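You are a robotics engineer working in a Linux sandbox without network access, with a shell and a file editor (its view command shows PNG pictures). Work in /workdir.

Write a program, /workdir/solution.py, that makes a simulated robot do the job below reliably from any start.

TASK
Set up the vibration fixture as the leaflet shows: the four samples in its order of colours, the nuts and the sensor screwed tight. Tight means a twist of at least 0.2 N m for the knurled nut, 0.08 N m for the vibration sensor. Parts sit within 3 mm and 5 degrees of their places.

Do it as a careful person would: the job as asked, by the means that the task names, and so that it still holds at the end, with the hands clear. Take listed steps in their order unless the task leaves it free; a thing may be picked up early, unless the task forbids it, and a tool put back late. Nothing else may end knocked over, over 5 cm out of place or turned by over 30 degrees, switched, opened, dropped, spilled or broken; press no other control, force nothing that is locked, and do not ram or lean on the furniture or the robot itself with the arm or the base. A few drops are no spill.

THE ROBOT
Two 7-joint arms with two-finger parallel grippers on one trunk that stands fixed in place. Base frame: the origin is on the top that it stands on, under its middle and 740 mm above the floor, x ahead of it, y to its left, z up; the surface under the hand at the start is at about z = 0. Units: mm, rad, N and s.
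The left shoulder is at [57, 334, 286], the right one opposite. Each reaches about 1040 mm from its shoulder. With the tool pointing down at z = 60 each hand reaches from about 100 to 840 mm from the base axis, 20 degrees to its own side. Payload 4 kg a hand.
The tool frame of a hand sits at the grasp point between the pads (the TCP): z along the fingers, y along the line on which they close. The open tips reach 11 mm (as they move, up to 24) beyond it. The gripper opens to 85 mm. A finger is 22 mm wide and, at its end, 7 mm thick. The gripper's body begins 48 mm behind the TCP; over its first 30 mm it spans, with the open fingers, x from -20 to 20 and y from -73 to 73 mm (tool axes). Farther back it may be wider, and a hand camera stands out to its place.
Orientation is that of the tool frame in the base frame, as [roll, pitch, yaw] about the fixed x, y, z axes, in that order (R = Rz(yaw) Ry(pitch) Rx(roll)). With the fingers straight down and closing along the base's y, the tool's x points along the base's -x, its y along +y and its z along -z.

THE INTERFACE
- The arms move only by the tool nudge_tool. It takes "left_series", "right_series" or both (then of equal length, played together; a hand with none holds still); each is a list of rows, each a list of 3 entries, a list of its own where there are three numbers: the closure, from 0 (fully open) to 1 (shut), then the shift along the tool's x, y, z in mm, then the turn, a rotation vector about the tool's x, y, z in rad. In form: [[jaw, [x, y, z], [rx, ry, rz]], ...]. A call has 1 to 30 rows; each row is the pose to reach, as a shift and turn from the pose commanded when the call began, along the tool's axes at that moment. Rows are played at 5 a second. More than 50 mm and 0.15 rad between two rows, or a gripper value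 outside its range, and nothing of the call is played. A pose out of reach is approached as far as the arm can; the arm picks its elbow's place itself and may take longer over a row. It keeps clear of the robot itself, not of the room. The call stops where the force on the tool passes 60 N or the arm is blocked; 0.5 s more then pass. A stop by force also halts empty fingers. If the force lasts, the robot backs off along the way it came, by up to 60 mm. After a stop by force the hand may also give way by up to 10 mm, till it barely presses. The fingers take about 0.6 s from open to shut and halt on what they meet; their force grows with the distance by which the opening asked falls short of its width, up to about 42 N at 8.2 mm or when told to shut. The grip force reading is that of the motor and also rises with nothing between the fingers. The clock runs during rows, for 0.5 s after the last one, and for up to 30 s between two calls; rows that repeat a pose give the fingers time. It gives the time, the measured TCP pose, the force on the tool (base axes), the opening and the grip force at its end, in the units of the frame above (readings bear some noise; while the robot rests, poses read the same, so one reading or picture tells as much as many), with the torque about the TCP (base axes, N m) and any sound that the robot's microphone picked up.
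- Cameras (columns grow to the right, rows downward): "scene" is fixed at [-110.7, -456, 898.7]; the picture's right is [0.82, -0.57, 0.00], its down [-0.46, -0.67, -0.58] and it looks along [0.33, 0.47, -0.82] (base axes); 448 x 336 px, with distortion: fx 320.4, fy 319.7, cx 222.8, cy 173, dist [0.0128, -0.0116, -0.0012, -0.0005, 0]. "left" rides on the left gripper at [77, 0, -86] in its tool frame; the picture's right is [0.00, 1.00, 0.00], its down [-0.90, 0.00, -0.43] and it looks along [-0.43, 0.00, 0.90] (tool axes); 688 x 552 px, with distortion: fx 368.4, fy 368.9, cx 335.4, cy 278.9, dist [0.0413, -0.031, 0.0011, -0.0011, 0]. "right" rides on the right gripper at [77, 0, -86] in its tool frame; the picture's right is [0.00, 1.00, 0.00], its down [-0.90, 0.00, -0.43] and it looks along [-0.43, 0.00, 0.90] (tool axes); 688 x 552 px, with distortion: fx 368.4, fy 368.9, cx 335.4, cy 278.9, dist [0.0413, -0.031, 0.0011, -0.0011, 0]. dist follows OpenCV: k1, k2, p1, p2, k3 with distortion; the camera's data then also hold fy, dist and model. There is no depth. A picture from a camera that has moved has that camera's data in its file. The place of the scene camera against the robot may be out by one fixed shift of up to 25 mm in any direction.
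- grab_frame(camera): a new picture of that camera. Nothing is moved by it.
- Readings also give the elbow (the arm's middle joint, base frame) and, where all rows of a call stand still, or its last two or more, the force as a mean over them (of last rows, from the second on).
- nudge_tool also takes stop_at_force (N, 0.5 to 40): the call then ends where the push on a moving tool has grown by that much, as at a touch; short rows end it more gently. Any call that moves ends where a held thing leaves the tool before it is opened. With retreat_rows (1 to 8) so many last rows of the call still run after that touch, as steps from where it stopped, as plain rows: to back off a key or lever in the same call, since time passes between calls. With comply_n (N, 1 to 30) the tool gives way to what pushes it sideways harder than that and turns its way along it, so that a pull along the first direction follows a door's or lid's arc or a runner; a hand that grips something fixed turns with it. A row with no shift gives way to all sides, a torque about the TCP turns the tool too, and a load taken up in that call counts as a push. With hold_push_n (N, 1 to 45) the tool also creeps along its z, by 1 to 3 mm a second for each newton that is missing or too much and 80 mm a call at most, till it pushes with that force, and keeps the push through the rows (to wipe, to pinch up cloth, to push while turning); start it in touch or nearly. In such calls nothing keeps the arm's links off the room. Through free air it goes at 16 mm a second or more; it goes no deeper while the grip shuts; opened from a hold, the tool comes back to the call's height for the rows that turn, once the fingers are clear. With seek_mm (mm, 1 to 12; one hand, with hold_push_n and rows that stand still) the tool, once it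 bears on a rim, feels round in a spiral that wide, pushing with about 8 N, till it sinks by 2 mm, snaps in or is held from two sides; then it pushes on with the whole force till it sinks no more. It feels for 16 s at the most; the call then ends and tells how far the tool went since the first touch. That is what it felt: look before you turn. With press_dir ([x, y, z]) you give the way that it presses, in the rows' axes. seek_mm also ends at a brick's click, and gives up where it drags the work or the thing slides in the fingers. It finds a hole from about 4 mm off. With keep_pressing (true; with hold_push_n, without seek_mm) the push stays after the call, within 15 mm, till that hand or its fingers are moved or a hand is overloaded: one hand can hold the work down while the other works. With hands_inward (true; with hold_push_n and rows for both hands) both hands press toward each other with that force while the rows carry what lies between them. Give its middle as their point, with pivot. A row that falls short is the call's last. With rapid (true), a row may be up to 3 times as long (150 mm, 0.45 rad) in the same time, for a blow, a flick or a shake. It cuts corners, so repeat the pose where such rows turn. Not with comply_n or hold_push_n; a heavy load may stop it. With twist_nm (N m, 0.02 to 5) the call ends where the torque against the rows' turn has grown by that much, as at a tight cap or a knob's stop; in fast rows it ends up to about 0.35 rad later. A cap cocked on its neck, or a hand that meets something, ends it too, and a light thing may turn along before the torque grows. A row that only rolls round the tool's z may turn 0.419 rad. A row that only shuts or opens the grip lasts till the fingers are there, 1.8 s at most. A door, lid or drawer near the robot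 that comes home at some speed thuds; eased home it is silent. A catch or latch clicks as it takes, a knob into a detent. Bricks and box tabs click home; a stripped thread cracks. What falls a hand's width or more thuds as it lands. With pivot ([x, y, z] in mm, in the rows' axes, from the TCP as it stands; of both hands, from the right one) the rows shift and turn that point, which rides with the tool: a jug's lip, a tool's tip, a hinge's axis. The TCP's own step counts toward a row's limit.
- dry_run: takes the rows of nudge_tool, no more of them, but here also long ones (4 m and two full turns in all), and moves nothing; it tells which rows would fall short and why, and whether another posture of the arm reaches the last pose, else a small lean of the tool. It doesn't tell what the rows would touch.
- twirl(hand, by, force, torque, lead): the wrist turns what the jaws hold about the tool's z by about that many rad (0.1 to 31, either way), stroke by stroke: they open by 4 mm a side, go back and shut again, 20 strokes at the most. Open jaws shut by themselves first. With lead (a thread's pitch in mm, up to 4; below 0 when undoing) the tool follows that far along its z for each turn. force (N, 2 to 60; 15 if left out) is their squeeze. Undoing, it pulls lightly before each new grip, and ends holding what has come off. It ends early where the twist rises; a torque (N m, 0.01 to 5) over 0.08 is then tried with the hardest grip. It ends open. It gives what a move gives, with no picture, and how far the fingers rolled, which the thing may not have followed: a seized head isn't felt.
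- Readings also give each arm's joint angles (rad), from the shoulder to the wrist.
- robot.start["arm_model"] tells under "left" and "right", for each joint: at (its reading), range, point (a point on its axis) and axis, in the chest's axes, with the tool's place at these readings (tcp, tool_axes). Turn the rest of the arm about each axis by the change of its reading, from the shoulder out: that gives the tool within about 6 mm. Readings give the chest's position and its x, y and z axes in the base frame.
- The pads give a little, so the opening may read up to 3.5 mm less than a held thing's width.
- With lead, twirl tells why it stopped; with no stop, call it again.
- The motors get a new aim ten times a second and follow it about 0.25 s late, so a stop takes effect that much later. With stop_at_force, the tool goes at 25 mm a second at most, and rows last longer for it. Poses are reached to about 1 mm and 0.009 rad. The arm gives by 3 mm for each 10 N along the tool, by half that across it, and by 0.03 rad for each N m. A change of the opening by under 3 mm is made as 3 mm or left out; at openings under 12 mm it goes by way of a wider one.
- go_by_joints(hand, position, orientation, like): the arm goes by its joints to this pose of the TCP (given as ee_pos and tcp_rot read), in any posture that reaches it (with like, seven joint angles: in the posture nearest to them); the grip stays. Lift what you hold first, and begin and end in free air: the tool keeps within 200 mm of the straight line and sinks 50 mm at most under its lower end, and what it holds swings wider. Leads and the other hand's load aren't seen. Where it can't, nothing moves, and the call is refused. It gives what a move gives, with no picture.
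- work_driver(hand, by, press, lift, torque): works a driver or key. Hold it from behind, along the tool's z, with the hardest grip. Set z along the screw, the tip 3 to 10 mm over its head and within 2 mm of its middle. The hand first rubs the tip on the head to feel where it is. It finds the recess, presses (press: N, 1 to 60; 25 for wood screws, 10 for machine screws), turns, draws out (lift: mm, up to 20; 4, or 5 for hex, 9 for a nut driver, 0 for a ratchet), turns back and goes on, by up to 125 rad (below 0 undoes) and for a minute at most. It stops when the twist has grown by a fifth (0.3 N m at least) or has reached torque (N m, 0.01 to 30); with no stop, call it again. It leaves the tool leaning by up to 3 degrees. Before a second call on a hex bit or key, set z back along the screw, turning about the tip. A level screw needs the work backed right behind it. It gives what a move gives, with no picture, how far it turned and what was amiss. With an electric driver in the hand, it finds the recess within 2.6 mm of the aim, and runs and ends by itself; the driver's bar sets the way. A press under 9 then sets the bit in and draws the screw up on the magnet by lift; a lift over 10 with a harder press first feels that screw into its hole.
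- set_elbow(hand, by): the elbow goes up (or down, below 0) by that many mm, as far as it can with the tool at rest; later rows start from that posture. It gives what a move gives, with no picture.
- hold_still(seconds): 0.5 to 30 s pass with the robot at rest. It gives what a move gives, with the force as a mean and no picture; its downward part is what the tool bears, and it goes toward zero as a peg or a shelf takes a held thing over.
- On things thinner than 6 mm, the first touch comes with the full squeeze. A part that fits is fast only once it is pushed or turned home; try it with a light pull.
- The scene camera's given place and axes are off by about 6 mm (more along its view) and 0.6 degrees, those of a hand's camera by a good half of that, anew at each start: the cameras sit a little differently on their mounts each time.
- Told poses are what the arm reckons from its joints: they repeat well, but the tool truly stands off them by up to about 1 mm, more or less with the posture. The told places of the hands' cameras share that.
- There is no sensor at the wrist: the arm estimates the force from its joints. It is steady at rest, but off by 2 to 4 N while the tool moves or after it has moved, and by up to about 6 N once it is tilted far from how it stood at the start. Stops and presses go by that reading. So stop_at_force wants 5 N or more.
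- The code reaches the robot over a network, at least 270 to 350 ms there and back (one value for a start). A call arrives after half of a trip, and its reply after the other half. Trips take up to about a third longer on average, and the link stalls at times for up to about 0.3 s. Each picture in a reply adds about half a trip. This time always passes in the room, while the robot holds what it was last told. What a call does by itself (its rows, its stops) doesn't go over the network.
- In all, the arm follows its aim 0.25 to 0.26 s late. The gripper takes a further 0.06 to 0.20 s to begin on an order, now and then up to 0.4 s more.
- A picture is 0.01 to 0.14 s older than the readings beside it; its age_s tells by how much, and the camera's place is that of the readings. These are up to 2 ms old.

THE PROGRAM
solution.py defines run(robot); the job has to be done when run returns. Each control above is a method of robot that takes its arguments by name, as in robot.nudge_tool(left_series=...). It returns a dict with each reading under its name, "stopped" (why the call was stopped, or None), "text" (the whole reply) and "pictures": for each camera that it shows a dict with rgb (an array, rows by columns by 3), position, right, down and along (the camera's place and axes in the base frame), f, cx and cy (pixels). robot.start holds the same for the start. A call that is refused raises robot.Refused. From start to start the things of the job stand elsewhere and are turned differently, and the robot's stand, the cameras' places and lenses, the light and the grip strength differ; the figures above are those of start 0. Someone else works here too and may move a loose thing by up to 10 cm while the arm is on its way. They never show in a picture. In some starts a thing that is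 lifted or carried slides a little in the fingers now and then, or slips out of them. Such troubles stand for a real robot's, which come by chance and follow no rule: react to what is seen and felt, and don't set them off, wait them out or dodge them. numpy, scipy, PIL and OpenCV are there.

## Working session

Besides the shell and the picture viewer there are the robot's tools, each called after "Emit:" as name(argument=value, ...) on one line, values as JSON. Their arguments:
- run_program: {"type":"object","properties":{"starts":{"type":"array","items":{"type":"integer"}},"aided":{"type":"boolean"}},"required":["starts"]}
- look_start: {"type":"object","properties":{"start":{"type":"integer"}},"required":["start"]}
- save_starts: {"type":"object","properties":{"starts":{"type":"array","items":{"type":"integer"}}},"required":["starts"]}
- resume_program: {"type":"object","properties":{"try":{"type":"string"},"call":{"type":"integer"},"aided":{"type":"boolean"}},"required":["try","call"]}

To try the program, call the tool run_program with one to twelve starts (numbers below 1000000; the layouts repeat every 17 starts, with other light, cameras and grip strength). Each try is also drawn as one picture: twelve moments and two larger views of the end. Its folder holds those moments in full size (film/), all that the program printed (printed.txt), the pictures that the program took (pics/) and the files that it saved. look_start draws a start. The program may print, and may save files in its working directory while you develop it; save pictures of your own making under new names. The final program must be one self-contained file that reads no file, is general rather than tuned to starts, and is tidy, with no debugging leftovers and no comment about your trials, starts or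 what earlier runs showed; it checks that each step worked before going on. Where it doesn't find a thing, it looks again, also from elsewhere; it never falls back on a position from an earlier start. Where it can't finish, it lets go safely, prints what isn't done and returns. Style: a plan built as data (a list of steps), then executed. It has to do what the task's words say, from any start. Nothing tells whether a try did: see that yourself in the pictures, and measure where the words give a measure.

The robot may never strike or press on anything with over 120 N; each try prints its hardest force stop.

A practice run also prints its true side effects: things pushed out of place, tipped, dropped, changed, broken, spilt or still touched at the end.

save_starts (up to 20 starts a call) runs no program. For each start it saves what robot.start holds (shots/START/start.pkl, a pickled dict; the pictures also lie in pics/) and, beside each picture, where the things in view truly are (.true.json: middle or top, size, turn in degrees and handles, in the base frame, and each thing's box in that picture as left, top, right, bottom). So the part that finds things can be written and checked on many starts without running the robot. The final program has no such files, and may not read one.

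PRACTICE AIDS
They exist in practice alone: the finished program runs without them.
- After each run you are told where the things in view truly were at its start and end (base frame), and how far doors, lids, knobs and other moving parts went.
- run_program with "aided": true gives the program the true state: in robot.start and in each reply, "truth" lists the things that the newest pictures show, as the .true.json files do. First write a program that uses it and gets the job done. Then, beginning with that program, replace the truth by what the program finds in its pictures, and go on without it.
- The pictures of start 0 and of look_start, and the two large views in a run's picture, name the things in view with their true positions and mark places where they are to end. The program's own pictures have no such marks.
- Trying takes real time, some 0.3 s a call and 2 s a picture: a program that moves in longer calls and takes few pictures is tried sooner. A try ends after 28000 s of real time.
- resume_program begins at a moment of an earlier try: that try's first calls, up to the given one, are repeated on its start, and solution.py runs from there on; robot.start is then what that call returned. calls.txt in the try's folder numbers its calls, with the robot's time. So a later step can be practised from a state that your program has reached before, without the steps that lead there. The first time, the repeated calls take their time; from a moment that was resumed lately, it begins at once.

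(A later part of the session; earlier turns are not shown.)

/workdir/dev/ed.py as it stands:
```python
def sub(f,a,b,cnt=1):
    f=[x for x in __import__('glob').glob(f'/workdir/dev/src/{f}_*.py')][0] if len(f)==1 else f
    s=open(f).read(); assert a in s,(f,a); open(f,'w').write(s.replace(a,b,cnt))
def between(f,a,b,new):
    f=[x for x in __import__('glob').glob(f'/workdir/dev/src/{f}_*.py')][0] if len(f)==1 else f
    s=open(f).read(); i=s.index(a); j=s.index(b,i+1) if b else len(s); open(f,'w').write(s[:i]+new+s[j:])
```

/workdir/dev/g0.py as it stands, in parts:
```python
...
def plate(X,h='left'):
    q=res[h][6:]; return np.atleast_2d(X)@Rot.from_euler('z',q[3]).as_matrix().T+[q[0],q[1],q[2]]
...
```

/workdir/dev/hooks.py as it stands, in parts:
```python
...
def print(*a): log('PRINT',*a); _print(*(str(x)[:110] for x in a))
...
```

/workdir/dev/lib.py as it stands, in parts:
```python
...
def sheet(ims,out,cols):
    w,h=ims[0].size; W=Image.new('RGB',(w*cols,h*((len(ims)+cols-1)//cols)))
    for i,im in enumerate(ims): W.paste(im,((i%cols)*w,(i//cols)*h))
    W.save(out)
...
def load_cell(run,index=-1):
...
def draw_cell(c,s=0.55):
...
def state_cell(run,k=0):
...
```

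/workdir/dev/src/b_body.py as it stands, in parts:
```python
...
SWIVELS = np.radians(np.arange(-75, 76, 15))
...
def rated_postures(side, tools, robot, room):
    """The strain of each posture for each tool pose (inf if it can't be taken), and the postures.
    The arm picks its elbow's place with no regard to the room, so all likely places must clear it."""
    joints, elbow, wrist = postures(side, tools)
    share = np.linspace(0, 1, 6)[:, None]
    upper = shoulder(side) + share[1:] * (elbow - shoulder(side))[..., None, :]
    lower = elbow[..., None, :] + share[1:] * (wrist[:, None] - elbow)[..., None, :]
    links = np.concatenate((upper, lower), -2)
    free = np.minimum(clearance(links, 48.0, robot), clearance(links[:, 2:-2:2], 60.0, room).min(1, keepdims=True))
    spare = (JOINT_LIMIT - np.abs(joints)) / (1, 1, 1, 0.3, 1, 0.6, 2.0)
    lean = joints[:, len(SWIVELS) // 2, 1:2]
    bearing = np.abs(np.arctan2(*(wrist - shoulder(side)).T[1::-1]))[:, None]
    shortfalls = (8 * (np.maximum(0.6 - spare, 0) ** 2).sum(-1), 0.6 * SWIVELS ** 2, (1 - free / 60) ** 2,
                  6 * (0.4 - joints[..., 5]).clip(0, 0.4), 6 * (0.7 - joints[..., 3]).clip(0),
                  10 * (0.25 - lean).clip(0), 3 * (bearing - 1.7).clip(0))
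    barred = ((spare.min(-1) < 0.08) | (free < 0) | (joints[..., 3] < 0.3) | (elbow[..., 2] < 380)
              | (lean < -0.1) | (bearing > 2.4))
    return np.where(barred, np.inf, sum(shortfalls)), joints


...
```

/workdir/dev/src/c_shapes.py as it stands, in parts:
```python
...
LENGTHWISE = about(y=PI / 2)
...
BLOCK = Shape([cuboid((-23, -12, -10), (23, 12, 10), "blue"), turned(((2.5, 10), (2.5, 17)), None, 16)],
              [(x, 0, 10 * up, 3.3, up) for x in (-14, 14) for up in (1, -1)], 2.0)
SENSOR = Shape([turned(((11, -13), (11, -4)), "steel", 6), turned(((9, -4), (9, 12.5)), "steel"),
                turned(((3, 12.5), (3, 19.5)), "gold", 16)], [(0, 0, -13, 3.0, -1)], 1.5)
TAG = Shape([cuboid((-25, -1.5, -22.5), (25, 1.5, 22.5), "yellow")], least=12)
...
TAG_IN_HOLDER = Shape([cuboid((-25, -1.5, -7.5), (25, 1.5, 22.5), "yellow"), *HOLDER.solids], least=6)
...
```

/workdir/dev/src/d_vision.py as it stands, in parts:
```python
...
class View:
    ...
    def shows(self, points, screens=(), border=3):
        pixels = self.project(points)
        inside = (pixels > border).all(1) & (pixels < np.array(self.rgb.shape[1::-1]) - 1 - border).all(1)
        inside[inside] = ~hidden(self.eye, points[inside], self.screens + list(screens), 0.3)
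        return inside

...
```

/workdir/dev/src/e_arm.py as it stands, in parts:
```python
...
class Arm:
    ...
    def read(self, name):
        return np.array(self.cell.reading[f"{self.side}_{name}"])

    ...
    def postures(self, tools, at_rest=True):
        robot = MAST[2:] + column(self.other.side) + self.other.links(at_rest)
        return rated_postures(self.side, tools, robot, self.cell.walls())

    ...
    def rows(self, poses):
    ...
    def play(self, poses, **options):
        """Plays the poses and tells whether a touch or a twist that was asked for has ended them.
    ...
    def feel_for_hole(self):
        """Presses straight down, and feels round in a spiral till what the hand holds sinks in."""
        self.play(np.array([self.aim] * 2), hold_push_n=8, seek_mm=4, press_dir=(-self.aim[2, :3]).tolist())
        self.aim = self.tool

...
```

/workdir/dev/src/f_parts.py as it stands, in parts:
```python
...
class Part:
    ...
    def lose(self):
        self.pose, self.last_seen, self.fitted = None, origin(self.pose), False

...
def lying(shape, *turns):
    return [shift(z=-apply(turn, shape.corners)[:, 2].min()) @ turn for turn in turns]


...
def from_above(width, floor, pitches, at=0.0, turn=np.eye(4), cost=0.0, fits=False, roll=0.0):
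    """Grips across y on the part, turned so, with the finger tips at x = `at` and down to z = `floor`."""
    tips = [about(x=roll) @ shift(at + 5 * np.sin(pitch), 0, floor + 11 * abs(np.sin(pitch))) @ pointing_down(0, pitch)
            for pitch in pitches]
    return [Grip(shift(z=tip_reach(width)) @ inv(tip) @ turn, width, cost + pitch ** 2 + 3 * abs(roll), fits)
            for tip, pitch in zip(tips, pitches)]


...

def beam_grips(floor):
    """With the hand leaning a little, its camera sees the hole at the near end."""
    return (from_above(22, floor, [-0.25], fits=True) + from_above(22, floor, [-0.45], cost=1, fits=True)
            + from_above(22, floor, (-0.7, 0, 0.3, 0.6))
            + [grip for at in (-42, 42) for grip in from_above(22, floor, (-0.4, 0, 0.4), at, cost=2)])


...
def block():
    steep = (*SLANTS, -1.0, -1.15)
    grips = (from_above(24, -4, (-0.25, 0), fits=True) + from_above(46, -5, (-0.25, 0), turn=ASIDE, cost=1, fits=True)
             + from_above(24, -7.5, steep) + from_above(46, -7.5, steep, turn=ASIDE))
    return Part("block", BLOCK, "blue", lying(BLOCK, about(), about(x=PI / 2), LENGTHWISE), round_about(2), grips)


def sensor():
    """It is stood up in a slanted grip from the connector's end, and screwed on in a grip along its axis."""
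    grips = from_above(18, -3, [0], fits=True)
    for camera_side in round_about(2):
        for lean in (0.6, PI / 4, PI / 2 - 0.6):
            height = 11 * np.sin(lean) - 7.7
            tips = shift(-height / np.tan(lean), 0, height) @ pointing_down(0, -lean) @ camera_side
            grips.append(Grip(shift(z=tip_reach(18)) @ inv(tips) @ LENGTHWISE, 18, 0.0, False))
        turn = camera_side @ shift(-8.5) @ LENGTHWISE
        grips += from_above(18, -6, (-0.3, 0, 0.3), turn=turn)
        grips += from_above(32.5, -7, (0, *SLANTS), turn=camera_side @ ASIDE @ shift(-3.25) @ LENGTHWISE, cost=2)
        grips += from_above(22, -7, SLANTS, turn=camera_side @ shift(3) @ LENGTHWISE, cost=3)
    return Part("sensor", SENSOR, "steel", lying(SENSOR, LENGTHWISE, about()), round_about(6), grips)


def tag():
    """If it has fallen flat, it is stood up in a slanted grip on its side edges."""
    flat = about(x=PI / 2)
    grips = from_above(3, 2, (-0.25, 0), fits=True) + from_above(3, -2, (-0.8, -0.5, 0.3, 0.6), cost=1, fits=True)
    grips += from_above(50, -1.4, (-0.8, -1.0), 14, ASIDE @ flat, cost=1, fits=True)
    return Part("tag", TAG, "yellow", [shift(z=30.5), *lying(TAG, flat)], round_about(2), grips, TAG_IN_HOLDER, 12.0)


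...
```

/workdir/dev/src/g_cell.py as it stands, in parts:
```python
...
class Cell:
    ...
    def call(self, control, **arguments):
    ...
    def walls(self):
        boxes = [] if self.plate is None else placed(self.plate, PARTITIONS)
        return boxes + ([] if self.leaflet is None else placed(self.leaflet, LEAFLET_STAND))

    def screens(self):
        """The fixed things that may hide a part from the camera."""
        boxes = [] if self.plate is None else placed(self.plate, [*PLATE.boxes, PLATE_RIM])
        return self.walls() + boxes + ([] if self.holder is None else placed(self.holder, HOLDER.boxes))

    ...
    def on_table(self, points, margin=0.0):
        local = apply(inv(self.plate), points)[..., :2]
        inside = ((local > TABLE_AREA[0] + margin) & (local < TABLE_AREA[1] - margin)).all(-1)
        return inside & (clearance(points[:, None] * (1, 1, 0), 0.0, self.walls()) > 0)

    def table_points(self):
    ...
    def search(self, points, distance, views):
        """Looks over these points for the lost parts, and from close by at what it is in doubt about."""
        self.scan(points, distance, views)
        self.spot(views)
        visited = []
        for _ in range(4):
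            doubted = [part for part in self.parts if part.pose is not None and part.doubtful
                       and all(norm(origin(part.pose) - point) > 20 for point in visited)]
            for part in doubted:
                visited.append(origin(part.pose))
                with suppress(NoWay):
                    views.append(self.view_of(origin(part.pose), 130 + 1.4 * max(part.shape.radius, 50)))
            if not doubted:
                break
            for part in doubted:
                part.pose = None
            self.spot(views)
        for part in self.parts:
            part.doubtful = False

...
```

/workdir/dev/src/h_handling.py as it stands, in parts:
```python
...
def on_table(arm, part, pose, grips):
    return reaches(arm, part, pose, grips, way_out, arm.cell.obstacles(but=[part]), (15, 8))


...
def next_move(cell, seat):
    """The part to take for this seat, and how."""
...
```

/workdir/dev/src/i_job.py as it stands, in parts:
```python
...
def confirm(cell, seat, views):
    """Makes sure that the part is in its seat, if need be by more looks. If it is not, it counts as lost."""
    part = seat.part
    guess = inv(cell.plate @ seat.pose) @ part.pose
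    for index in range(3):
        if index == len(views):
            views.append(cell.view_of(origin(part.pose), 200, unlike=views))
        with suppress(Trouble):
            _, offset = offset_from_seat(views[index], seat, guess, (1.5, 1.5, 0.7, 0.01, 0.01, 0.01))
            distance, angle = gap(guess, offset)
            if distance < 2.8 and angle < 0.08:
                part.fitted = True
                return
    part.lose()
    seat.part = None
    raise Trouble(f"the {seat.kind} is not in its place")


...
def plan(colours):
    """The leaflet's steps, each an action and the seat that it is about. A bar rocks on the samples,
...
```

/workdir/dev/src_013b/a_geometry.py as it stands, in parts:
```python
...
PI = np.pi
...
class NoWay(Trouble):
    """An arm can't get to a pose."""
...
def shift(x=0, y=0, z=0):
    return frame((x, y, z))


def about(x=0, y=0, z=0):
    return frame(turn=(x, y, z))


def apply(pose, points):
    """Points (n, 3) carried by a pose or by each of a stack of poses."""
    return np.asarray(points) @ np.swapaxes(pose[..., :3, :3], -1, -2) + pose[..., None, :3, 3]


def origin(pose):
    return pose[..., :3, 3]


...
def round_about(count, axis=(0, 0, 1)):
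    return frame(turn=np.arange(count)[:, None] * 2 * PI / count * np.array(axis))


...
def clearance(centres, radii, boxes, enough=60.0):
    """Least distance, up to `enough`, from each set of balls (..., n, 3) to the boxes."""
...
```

```bash
cd /workdir; cat > dev/t2.py <<'E'
exec(open('dev/lib.py').read())
ims=[]
for run,k in (('015_start15',16),('015_start3',16),('015_start2',8)):
    ims.append(draw_cell(state_cell(run,k)))
sheet(ims,'dev/m1.png',3)
run='015_start15'; c,V=load_cell(run)
pt=np.array([-21,-330,9.]); L=[(norm(v.eye-pt),i) for i,v in enumerate(V) if v.shows(pt[None]).all()]
print(sorted(L)[:8])
sheet([Image.fromarray(V[i].rgb) for _,i in sorted(L)[:3]],'dev/m2.png',3)
for i,v in enumerate(V):
    t=[t for t in v.truth or [] if t['name']=='leaflet']
    if t and (i==0 or t[0]['centre']!=globals().get('last')): print(i,v.call,t[0]['centre'],t[0]['yaw']); last=t[0]['centre']
E
python3 dev/t2.py
```

```text
[(np.float64(199.49059615113904), 102), (np.float64(200.84155918776278), 23), (np.float64(201.55861042851524), 95), (np.float64(203.03099105687122), 99), (np.float64(203.686400400553), 117), (np.float64(205.55434692965693), 81), (np.float64(249.68046096661186), 115), (np.float64(328.61030101149055), 82)]
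0 8 [492.0, -26.0, 133.0] -91.0
106 530 [495.0, -14.0, 133.0] -91.0
```

View /workdir/dev/m1.png

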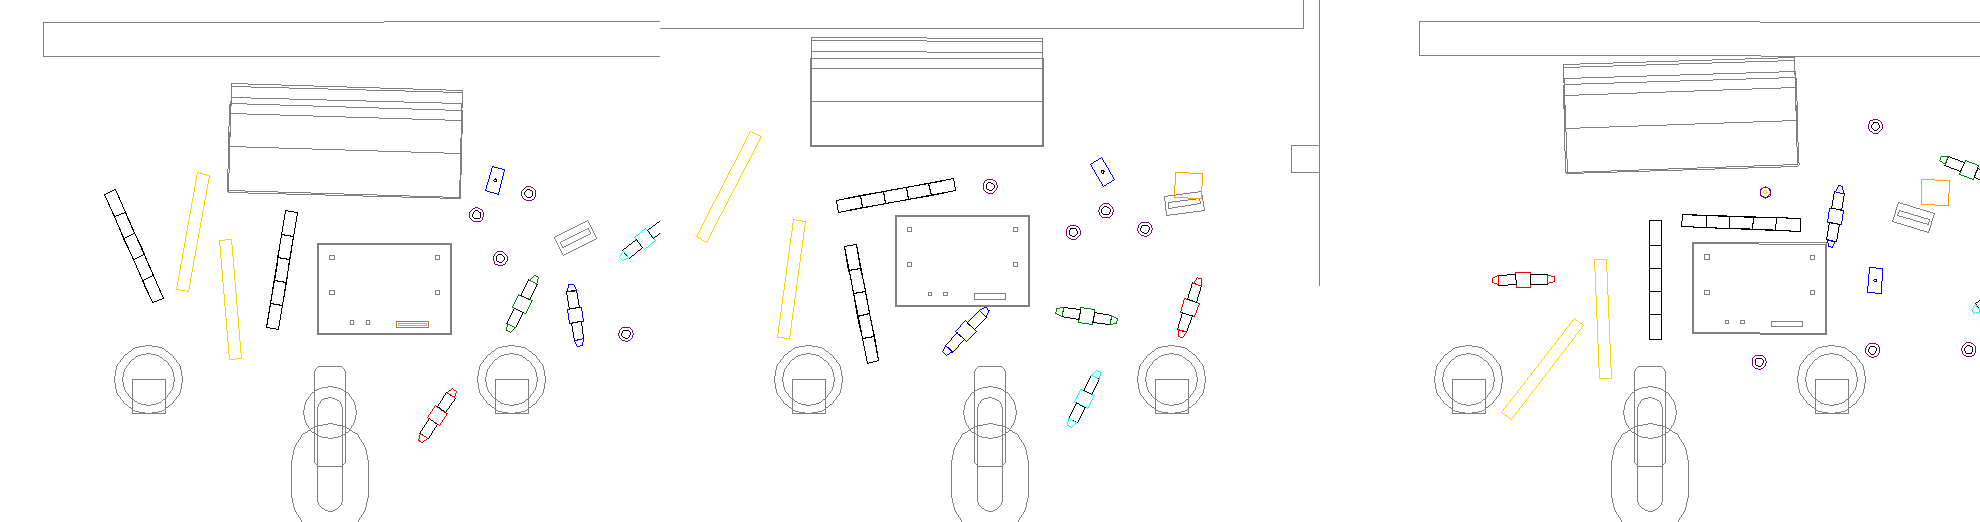

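View /workdir/dev/m2.png

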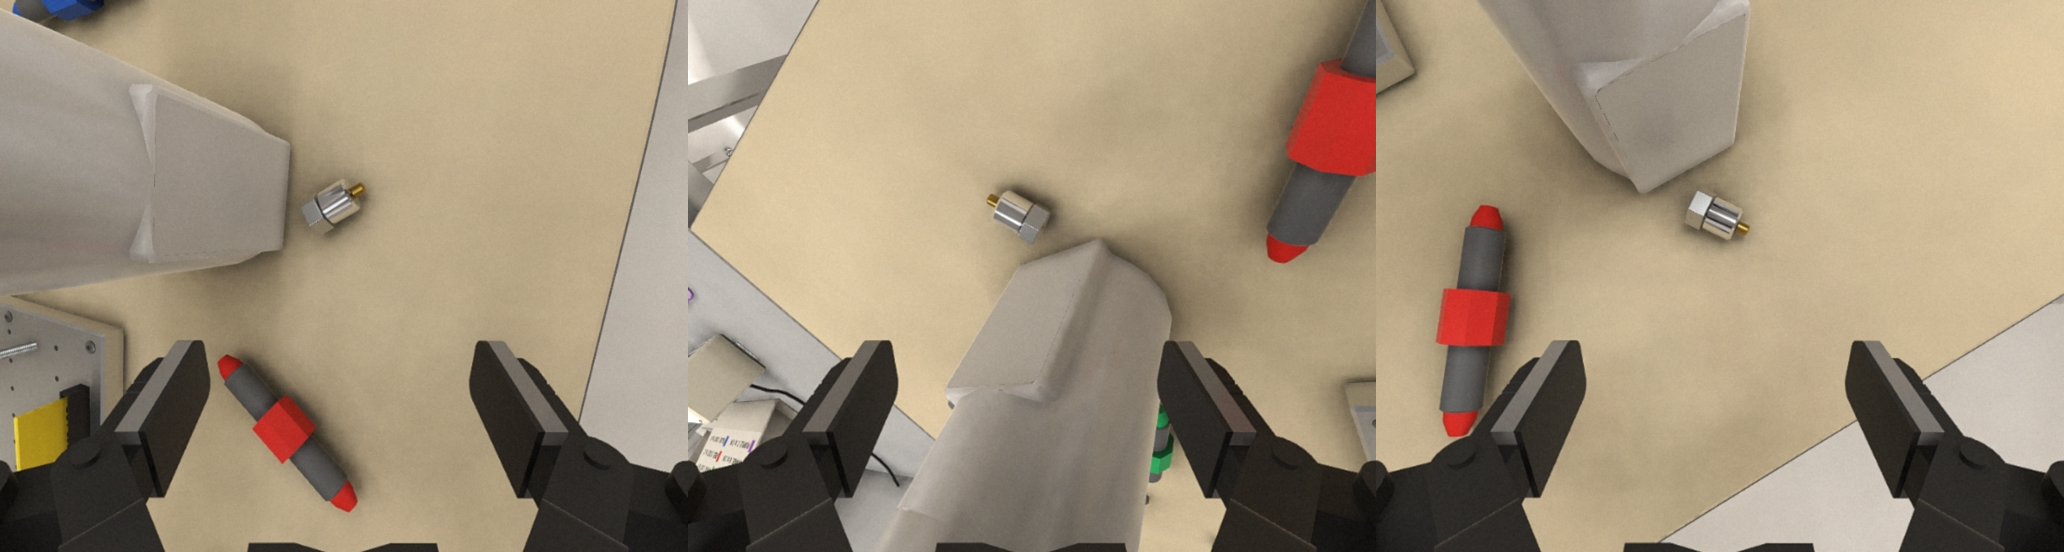

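```bash
cd /workdir; awk '/=== STEP 16/{f=1} f' runs/015_start15/log.txt | grep -v "fit " | cut -c1-200 | head -50
```

```text
[  826] === STEP 16 block call 500
[  828] 502 nudge l6  t=1039 [ -53.3 -259.4  223.2] F [ 0.9 -2.4 -1.8] M [ 0.12 -0.02 -0.07] w 85.1 q  
[  829] 503 PIC 100 left
[  830] > AFRESH left [ 1.63  0.52 -0.27  1.54  0.35  0.72  1.08]
[  833] 505 nudge l22  t=1046 [377.8  92.2 411.5] F [-0.1 -1.9 -0.1] M [ 0.24 -0.15 -0.07] w 85.1 q [0.724, 0.133, 0.213, 1.393, -0.15, 1.545, 0.908] 
[  835] 506 nudge l10  t=1049 [380.4 290.3 411.2] F [-0.7 -2.9 -1. ] M [ 0.44 -0.17  0.  ] w 85.1 q [0.511, 0.014, 0.401, 1.513, -0.003, 1.62, 0.414] 
[  836] 507 go_by  {'hand': 'left', 'position': [470.0, 230.0, 430.0]} t=1052 [470.6 229.7 429.7] F [-0.2 -0.9 -3. ] M [ 0.06 -0.11  0.02] w 85.1 q [0.23, 0.269, -0.005, 1.148, 0.0, 1.723, 1.203] 
[  836] < afresh [ 0.23  0.27 -0.01  1.15  0.    1.72  1.2 ]
[  839] 509 nudge l19  t=1058 [ 149.9 -348.5  209.2] F [ 0.6 -1.5 -2.6] M [ 0.02  0.03 -0.06] w 85.1 q [1.171, 0.969, -0.155, 0.749, -0.37, 1.381, -0.73] 
[  840] 510 PIC 101 left
[  845] 512 nudge l22  t=1065 [445.1 235.  207.5] F [ 0.3 -1.  -1.2] M [ 0.13 -0.02  0.03] w 85.1 q [-0.054, 0.284, -0.138, 1.908, -0.25, 0.902, 1.145] 
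[  848] 513 nudge l19  t=1071 [ -64.2 -275.1   96.1] F [-1.3 -0.8  0.1] M [ 0.11 -0.28 -0.03] w 85.1 q [1.728, 0.96, -0.555, 1.299, 1.044, 1.187, -1.084] 
[  849] 514 PIC 102 left
[  849]   SEARCH [('sensor', None)]
[  849]   move cost 0.7 stop False 0s
[  849] > take left block [ 422. -301.   10.] grip 0
[  853] 516 nudge l22  t=1078 [ 407.6 -295.2  168.2] F [-0.2 -1.3  1.3] M [ 0.15 -0.04 -0.15] w 85.1 q [1.042, 1.023, -0.347, 0.712, 0.518, 1.311, -1.065] 
[  854] 517 nudge l2  t=1079 [ 406.  -296.4   93.6] F [-0.5 -0.9 -1.3] M [ 0.04 -0.22 -0.03] w 85.1 q  
[  854] 518 PIC 103 left
[  854]     sure block 0.86 moved 0.5
[  854]     sure block 0.85 moved 0.5
[  856] 519 nudge l2  t=1081 [ 405.9 -296.1   93.2] F [ 0.  -0.6 -1.9] M [-0.03 -0.19 -0.05] w 38.7 q  
[  858] 520 nudge l14 {'stop_at_force': 10.0} t=1086 [ 418.2 -300.2   32.4] F [ 0.  -1.8  0.9] M [ 0.04 -0.15  0.09] w 38.7 q [1.026, 1.183, -0.332, 0.806, 0.574, 1.075, -1.138] 
[  859] 521 PIC 104 left
[  860] 522 nudge l2  t=1087 [ 417.3 -300.9   32.9] F [ 1.4 -1.7 -0.7] M [ 0.01 -0.06 -0.07] w 24.0 q  
[  862] 523 nudge l6  t=1089 [ 407.  -296.6   95.5] F [-0.7 -1.6 -3.2] M [ 0.22 -0.33 -0.04] w 24.0 q  
[  862] 524 PIC 105 left
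[  862]   HOLD [0.26 0.09 0.64] [-0.12  0.04  0.34] true-est sensor block [1.45 0.16 0.34] tilt 1
[  863] 525 nudge l1  t=1091 [ 407.4 -296.7  107.9] F [ 0.4 -1.  -2. ] M [ 0.13 -0.1  -0.21] w 24.0 q  
[  865] 526 nudge l5  t=1093 [ 444.2 -270.9  132.9] F [-1.9  0.1 -1.7] M [-0.14 -0.51 -0.02] w 49.3 q  
[  866] 527 nudge l2  t=1094 [ 444.4 -270.9  133. ] F [-0.6 -1.2 -1.7] M [ 0.13 -0.35  0.05] w 85.1 q  
[  866] DROPPED block [ 411.59 -297.48   85.47]
[  867] 529 nudge l4  t=1096 [ 356.1 -284.2  235.6] F [ 1.2 -2.6 -2.8] M [ 0.3   0.03 -0.04] w 85.1 q  
[  868] 530 PIC 106 left
[  868]   SEARCH [('block', [554.0, -273.0, 12.0]), ('sensor', None)]
[  868] AFTER block (array([ 553.5 , -273.22,   12.  ]), np.float64(89.99999999999999)) [([552.0, -274.0, 12.0], 90, 98.0)]
[  868] PRINT Mishap: no hand can get at the block
[  868] > recover 
[  870] 532 nudge l3  t=1100 [ 426.7 -255.6  212.5] F [-1.1  0.1 -1.3] M [-0.16 -0.4  -0.12] w 85.1 q  
[  871] 533 PIC 107 left
[  874] 535 nudge l22  t=1107 [469.5 436.5 409.8] F [ 0.6 -1.9 -2.4] M [ 0.23 -0.17 -0.04] w 85.1 q [-0.599, 0.175, -0.284, 1.365, -0.103, 1.475, 1.239] 
[  875] 536 nudge l9  t=1109 [286.8 719.7 409.8] F [ 0.6 -4.7 -0.9] M [ 0.77 -0.08 -0.02] w 85.1 q [-1.11, 0.342, -0.098, 1.114, 0.028, 1.691, 2.161] 
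[  877] 538 nudge r12  t=1113 [ 559.4 -316.3  198.7] F [ 0.2  0.2 -0.4] M [-0.11 -0.12 -0.02] w 85.1 q [-0.77, 0.649, -0.627, 1.695, -0.4, 0.866, 1.157] 
[  878] 539 PIC 108 right
[  879]   SEARCH [('block', [554.0, -273.0, 12.0]), ('sensor', None)]
[  879] PRINT Mishap: no hand can get at the block
[  879] > recover 
[  881] 541 nudge r7  t=1116 [ 494.9 -353.1  236.1] F [-1.4 -1.1  0.8] M [ 0.01 -0.32 -0.04] w 85.1 q [-0.668, 0.368, -0.574, 1.756, -0.068, 0.962, 1.216] 
[  881] 542 PIC 109 right
[  884] 544 nudge r20  t=1122 [ 560.6 -301.9  208.9] F [-1.6 -1.  -1.3] M [ 0.19 -0.38 -0.08] w 85.1 q [-0.354, 0.487, -0.166, 1.695, -0.522, 0.922, -0.586] 
```

```bash
cd /workdir; cat dev/ev_plan.py; cat > dev/t.py <<'E'
exec(open('dev/ed.py').read())
sub('f','''def beam_grips(floor):''','''def pinches(shape, rest, turns, floor=2.5, places=(0,)):
    """Grips that serve to fetch a part that lies so out of an awkward place, in each of these directions."""
    grips = []
    for turn, at in itertools.product(turns, places):
        pose = about(z=turn) @ rest
        across = apply(pose, shape.corners)[:, 1]
        grips += from_above(np.ptp(across), floor, (-0.6, -0.3, 0, 0.3, 0.6), at,
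                            shift(y=-(across.min() + across.max()) / 2) @ pose, cost=3)
    return grips


def beam_grips(floor):''')
sub('f','''    return Part("block", BLOCK, "blue", lying(BLOCK, about(), about(x=PI / 2), LENGTHWISE), round_about(2), grips)''',
'''    rests = lying(BLOCK, about(), about(x=PI / 2), LENGTHWISE, about(x=PI - 0.63))
    grips += [grip for rest in rests[1:] for grip in pinches(BLOCK, rest, np.arange(4) * PI / 2)]
    return Part("block", BLOCK, "blue", rests, round_about(2), grips)''')
sub('f','''    return Part("sensor", SENSOR, "steel", lying(SENSOR, LENGTHWISE, about()), round_about(6), grips)''',
'''    rests = lying(SENSOR, LENGTHWISE, about())
    grips += pinches(SENSOR, shift(-3) @ rests[0], (PI / 2 - 0.4, PI / 2 + 0.4, -PI / 2 - 0.4, -PI / 2 + 0.4))
    return Part("sensor", SENSOR, "steel", rests, round_about(6), grips)''')
sub('f','''    return Part("tag", TAG, "yellow", [shift(z=30.5), *lying(TAG, flat)], round_about(2), grips, TAG_IN_HOLDER, 12.0)''',
'''    rests = [shift(z=30.5), *lying(TAG, flat)]
    grips += pinches(TAG, rests[1], np.arange(4) * PI / 2, 1.1, (-12, 0, 12))
    return Part("tag", TAG, "yellow", rests, round_about(2), grips, TAG_IN_HOLDER, 12.0)''')
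sub('b','(bearing > 2.4)','(bearing > 2.85)')
sub('e','''        self.play(np.array([self.aim] * 2), hold_push_n=8, seek_mm=4, press_dir=(-self.aim[2, :3]).tolist())
''','''        self.cell.call("nudge_tool", **self.rows(np.array([self.aim] * 2)), hold_push_n=8, seek_mm=4,
                       press_dir=(-self.aim[2, :3]).tolist())
''')
sub('h','''        part.lose()
    raise NoWay(f"no hand can get at the {seat.kind}")''','''        part.pose = None
    raise NoWay(f"no hand can get at the {seat.kind}")''')
sub('g','''        return inside & (clearance(points[:, None] * (1, 1, 0), 0.0, self.walls()) > 0)
''','''        return (inside & (clearance(points[:, None], 0.0, self.screens()) > 0)
                & (clearance(points[:, None] * (1, 1, 0), 0.0, self.walls()) > 0))
''')
E
python3 dev/t.py; cat > dev/t2.py <<'E'
exec(open('dev/lib.py').read())
def finish(c,upto):
    steps=plan(['red','green','blue','white'])
    for a,s in steps[:upto]:
        if a is tighten: continue
        p=next(p for p in c.parts if p.name==s.kind and not p.fitted); p.pose=c.plate@s.pose; p.fitted=True; s.part=p
    return steps
for run,pose in (('015_start15',shift(-21,-330,9.53)@about(z=np.radians(-146))@LENGTHWISE@shift(z=-3.25)),('015_start3',shift(321,-85,9.53)@about(z=np.radians(30))@LENGTHWISE@shift(z=-3.25))):
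    c=state_cell(run,19); steps=finish(c,17); s=c.parts[-1]; print(origin(s.pose),origin(pose))
    for arm in c.arms.values():
        r=on_table(arm,s,s.pose,s.grips)
        print(arm.side,[(s.grips.index(g),round(x.cost,1),round(x.opening,1)) for g,x in r.items()])
        for g,x in sorted(r.items(),key=lambda gx:gx[1].cost)[:2]:
            tool=s.pose@x.like@inv(g.hold); st,j=arm.postures(tool[None]); print('   ',origin(tool),tool[:3,2],j[0,st.argmin()],SWIVELS[st.argmin()])
    try:
        p,m=next_move(c,steps[17][1]); print(m.cost,m.arm.side,p.grips.index(m.grip),m.stop)
    except Trouble as e: print(e)
E
python3 dev/t2.py
```

```text
exec(open('dev/lib.py').read())
for k in sys.argv[1:]:
    if k.isdigit(): c=truth_cell(int(k))
    else: c=state_cell(k)
    out=[]; t0=time.time()
    for act,seat in plan(['red','blue','white','green']):
        if act is tighten: continue
        if not any(p.name==seat.kind and not p.fitted and p.pose is not None for p in c.parts): out.append(seat.kind[:4]+'?'); continue
        s=seat.kind[:4]
        try:
            for _ in range(4):
                t=time.time(); p,m=next_move(c,seat); s+=f':{m.arm.side[0]}{p.grips.index(m.grip)}={m.cost:.0f}'+(f'({time.time()-t:.0f}s)' if time.time()-t>3 else '')
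                if m.stop is None: break
                p.pose=m.stop; p.handled=True
            if ':' in s[5:] or m.cost>5: out.append(s)
        except Trouble as e:
            p=next(p for p in c.parts if p.name==seat.kind and not p.fitted and p.pose is not None); out.append(s+f' FAIL{origin(p.pose).round()}')
        p.pose=c.plate@seat.pose; p.fitted=True; seat.part=p
    print(k,' '.join(out),f'{time.time()-t0:.0f}s',flush=True)
[ -19.79 -327.95    9.53] [ -18.31 -328.18    9.53]
left []
right [(1, np.float64(6.7), 33), (2, np.float64(5.8), 33), (3, np.float64(5.6), 33), (20, np.float64(6.6), 33), (21, np.float64(5.5), 33)]
    [ -34.18 -337.33   26.86] [ 0.59  0.39 -0.71] [-2.46  0.9   0.34  2.32 -0.15  0.74  0.38] -0.2617993877991494
    [ -35.87 -338.44   24.68] [ 0.69  0.45 -0.56] [-2.12  1.23  0.81  2.18 -0.53  1.1  -2.26] -0.7853981633974483
13.303160357256639 right 3 [[  0.54  -0.84   0.   239.73]
 [  0.84   0.54   0.   130.37]
 [  0.     0.     1.    13.  ]
 [  0.     0.     0.     1.  ]]
[319.45 -86.61   9.53] [318.19 -86.62   9.53]
left []
right []
no hand can get at the sensor
```

```bash
cd /workdir && ls dev dev/src && wc -l dev/src/*.py && cat dev/build.sh && df -h /workdir | tail -1 && free -m
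```

```text
dev:
base.py
build.sh
cal0.pkl
cal0.py
ed.py
ev_plan.py
ev_spot.py
g0.py
hooks.py
lefts.png
lib.py
m1.png
m2.png
m3.png
mont.py
resume.py
scenes.png
sf.py
sf2.py
src
src_013b
t.py
t2.py
tab.py
x_rare.py
x_steps.py
x_survey.py

dev/src:
a_geometry.py
b_body.py
c_shapes.py
d_vision.py
e_arm.py
f_parts.py
g_cell.py
h_handling.py
i_job.py
  179 dev/src/a_geometry.py
  121 dev/src/b_body.py
  151 dev/src/c_shapes.py
  326 dev/src/d_vision.py
  262 dev/src/e_arm.py
  152 dev/src/f_parts.py
  250 dev/src/g_cell.py
  276 dev/src/h_handling.py
  314 dev/src/i_job.py
 2031 total
#!/bin/bash
# usage: build.sh [extra files]
cd /workdir; cat dev/src/*.py "$@" > solution.py; python3 -c "import ast;ast.parse(open('solution.py').read())" && wc -l solution.py
/dev/vda        252G  4.7G   77G   6% /
               total        used        free      shared  buff/cache   available
Mem:            3984         303        3764          13          81        3680
Swap:              0           0           0
```

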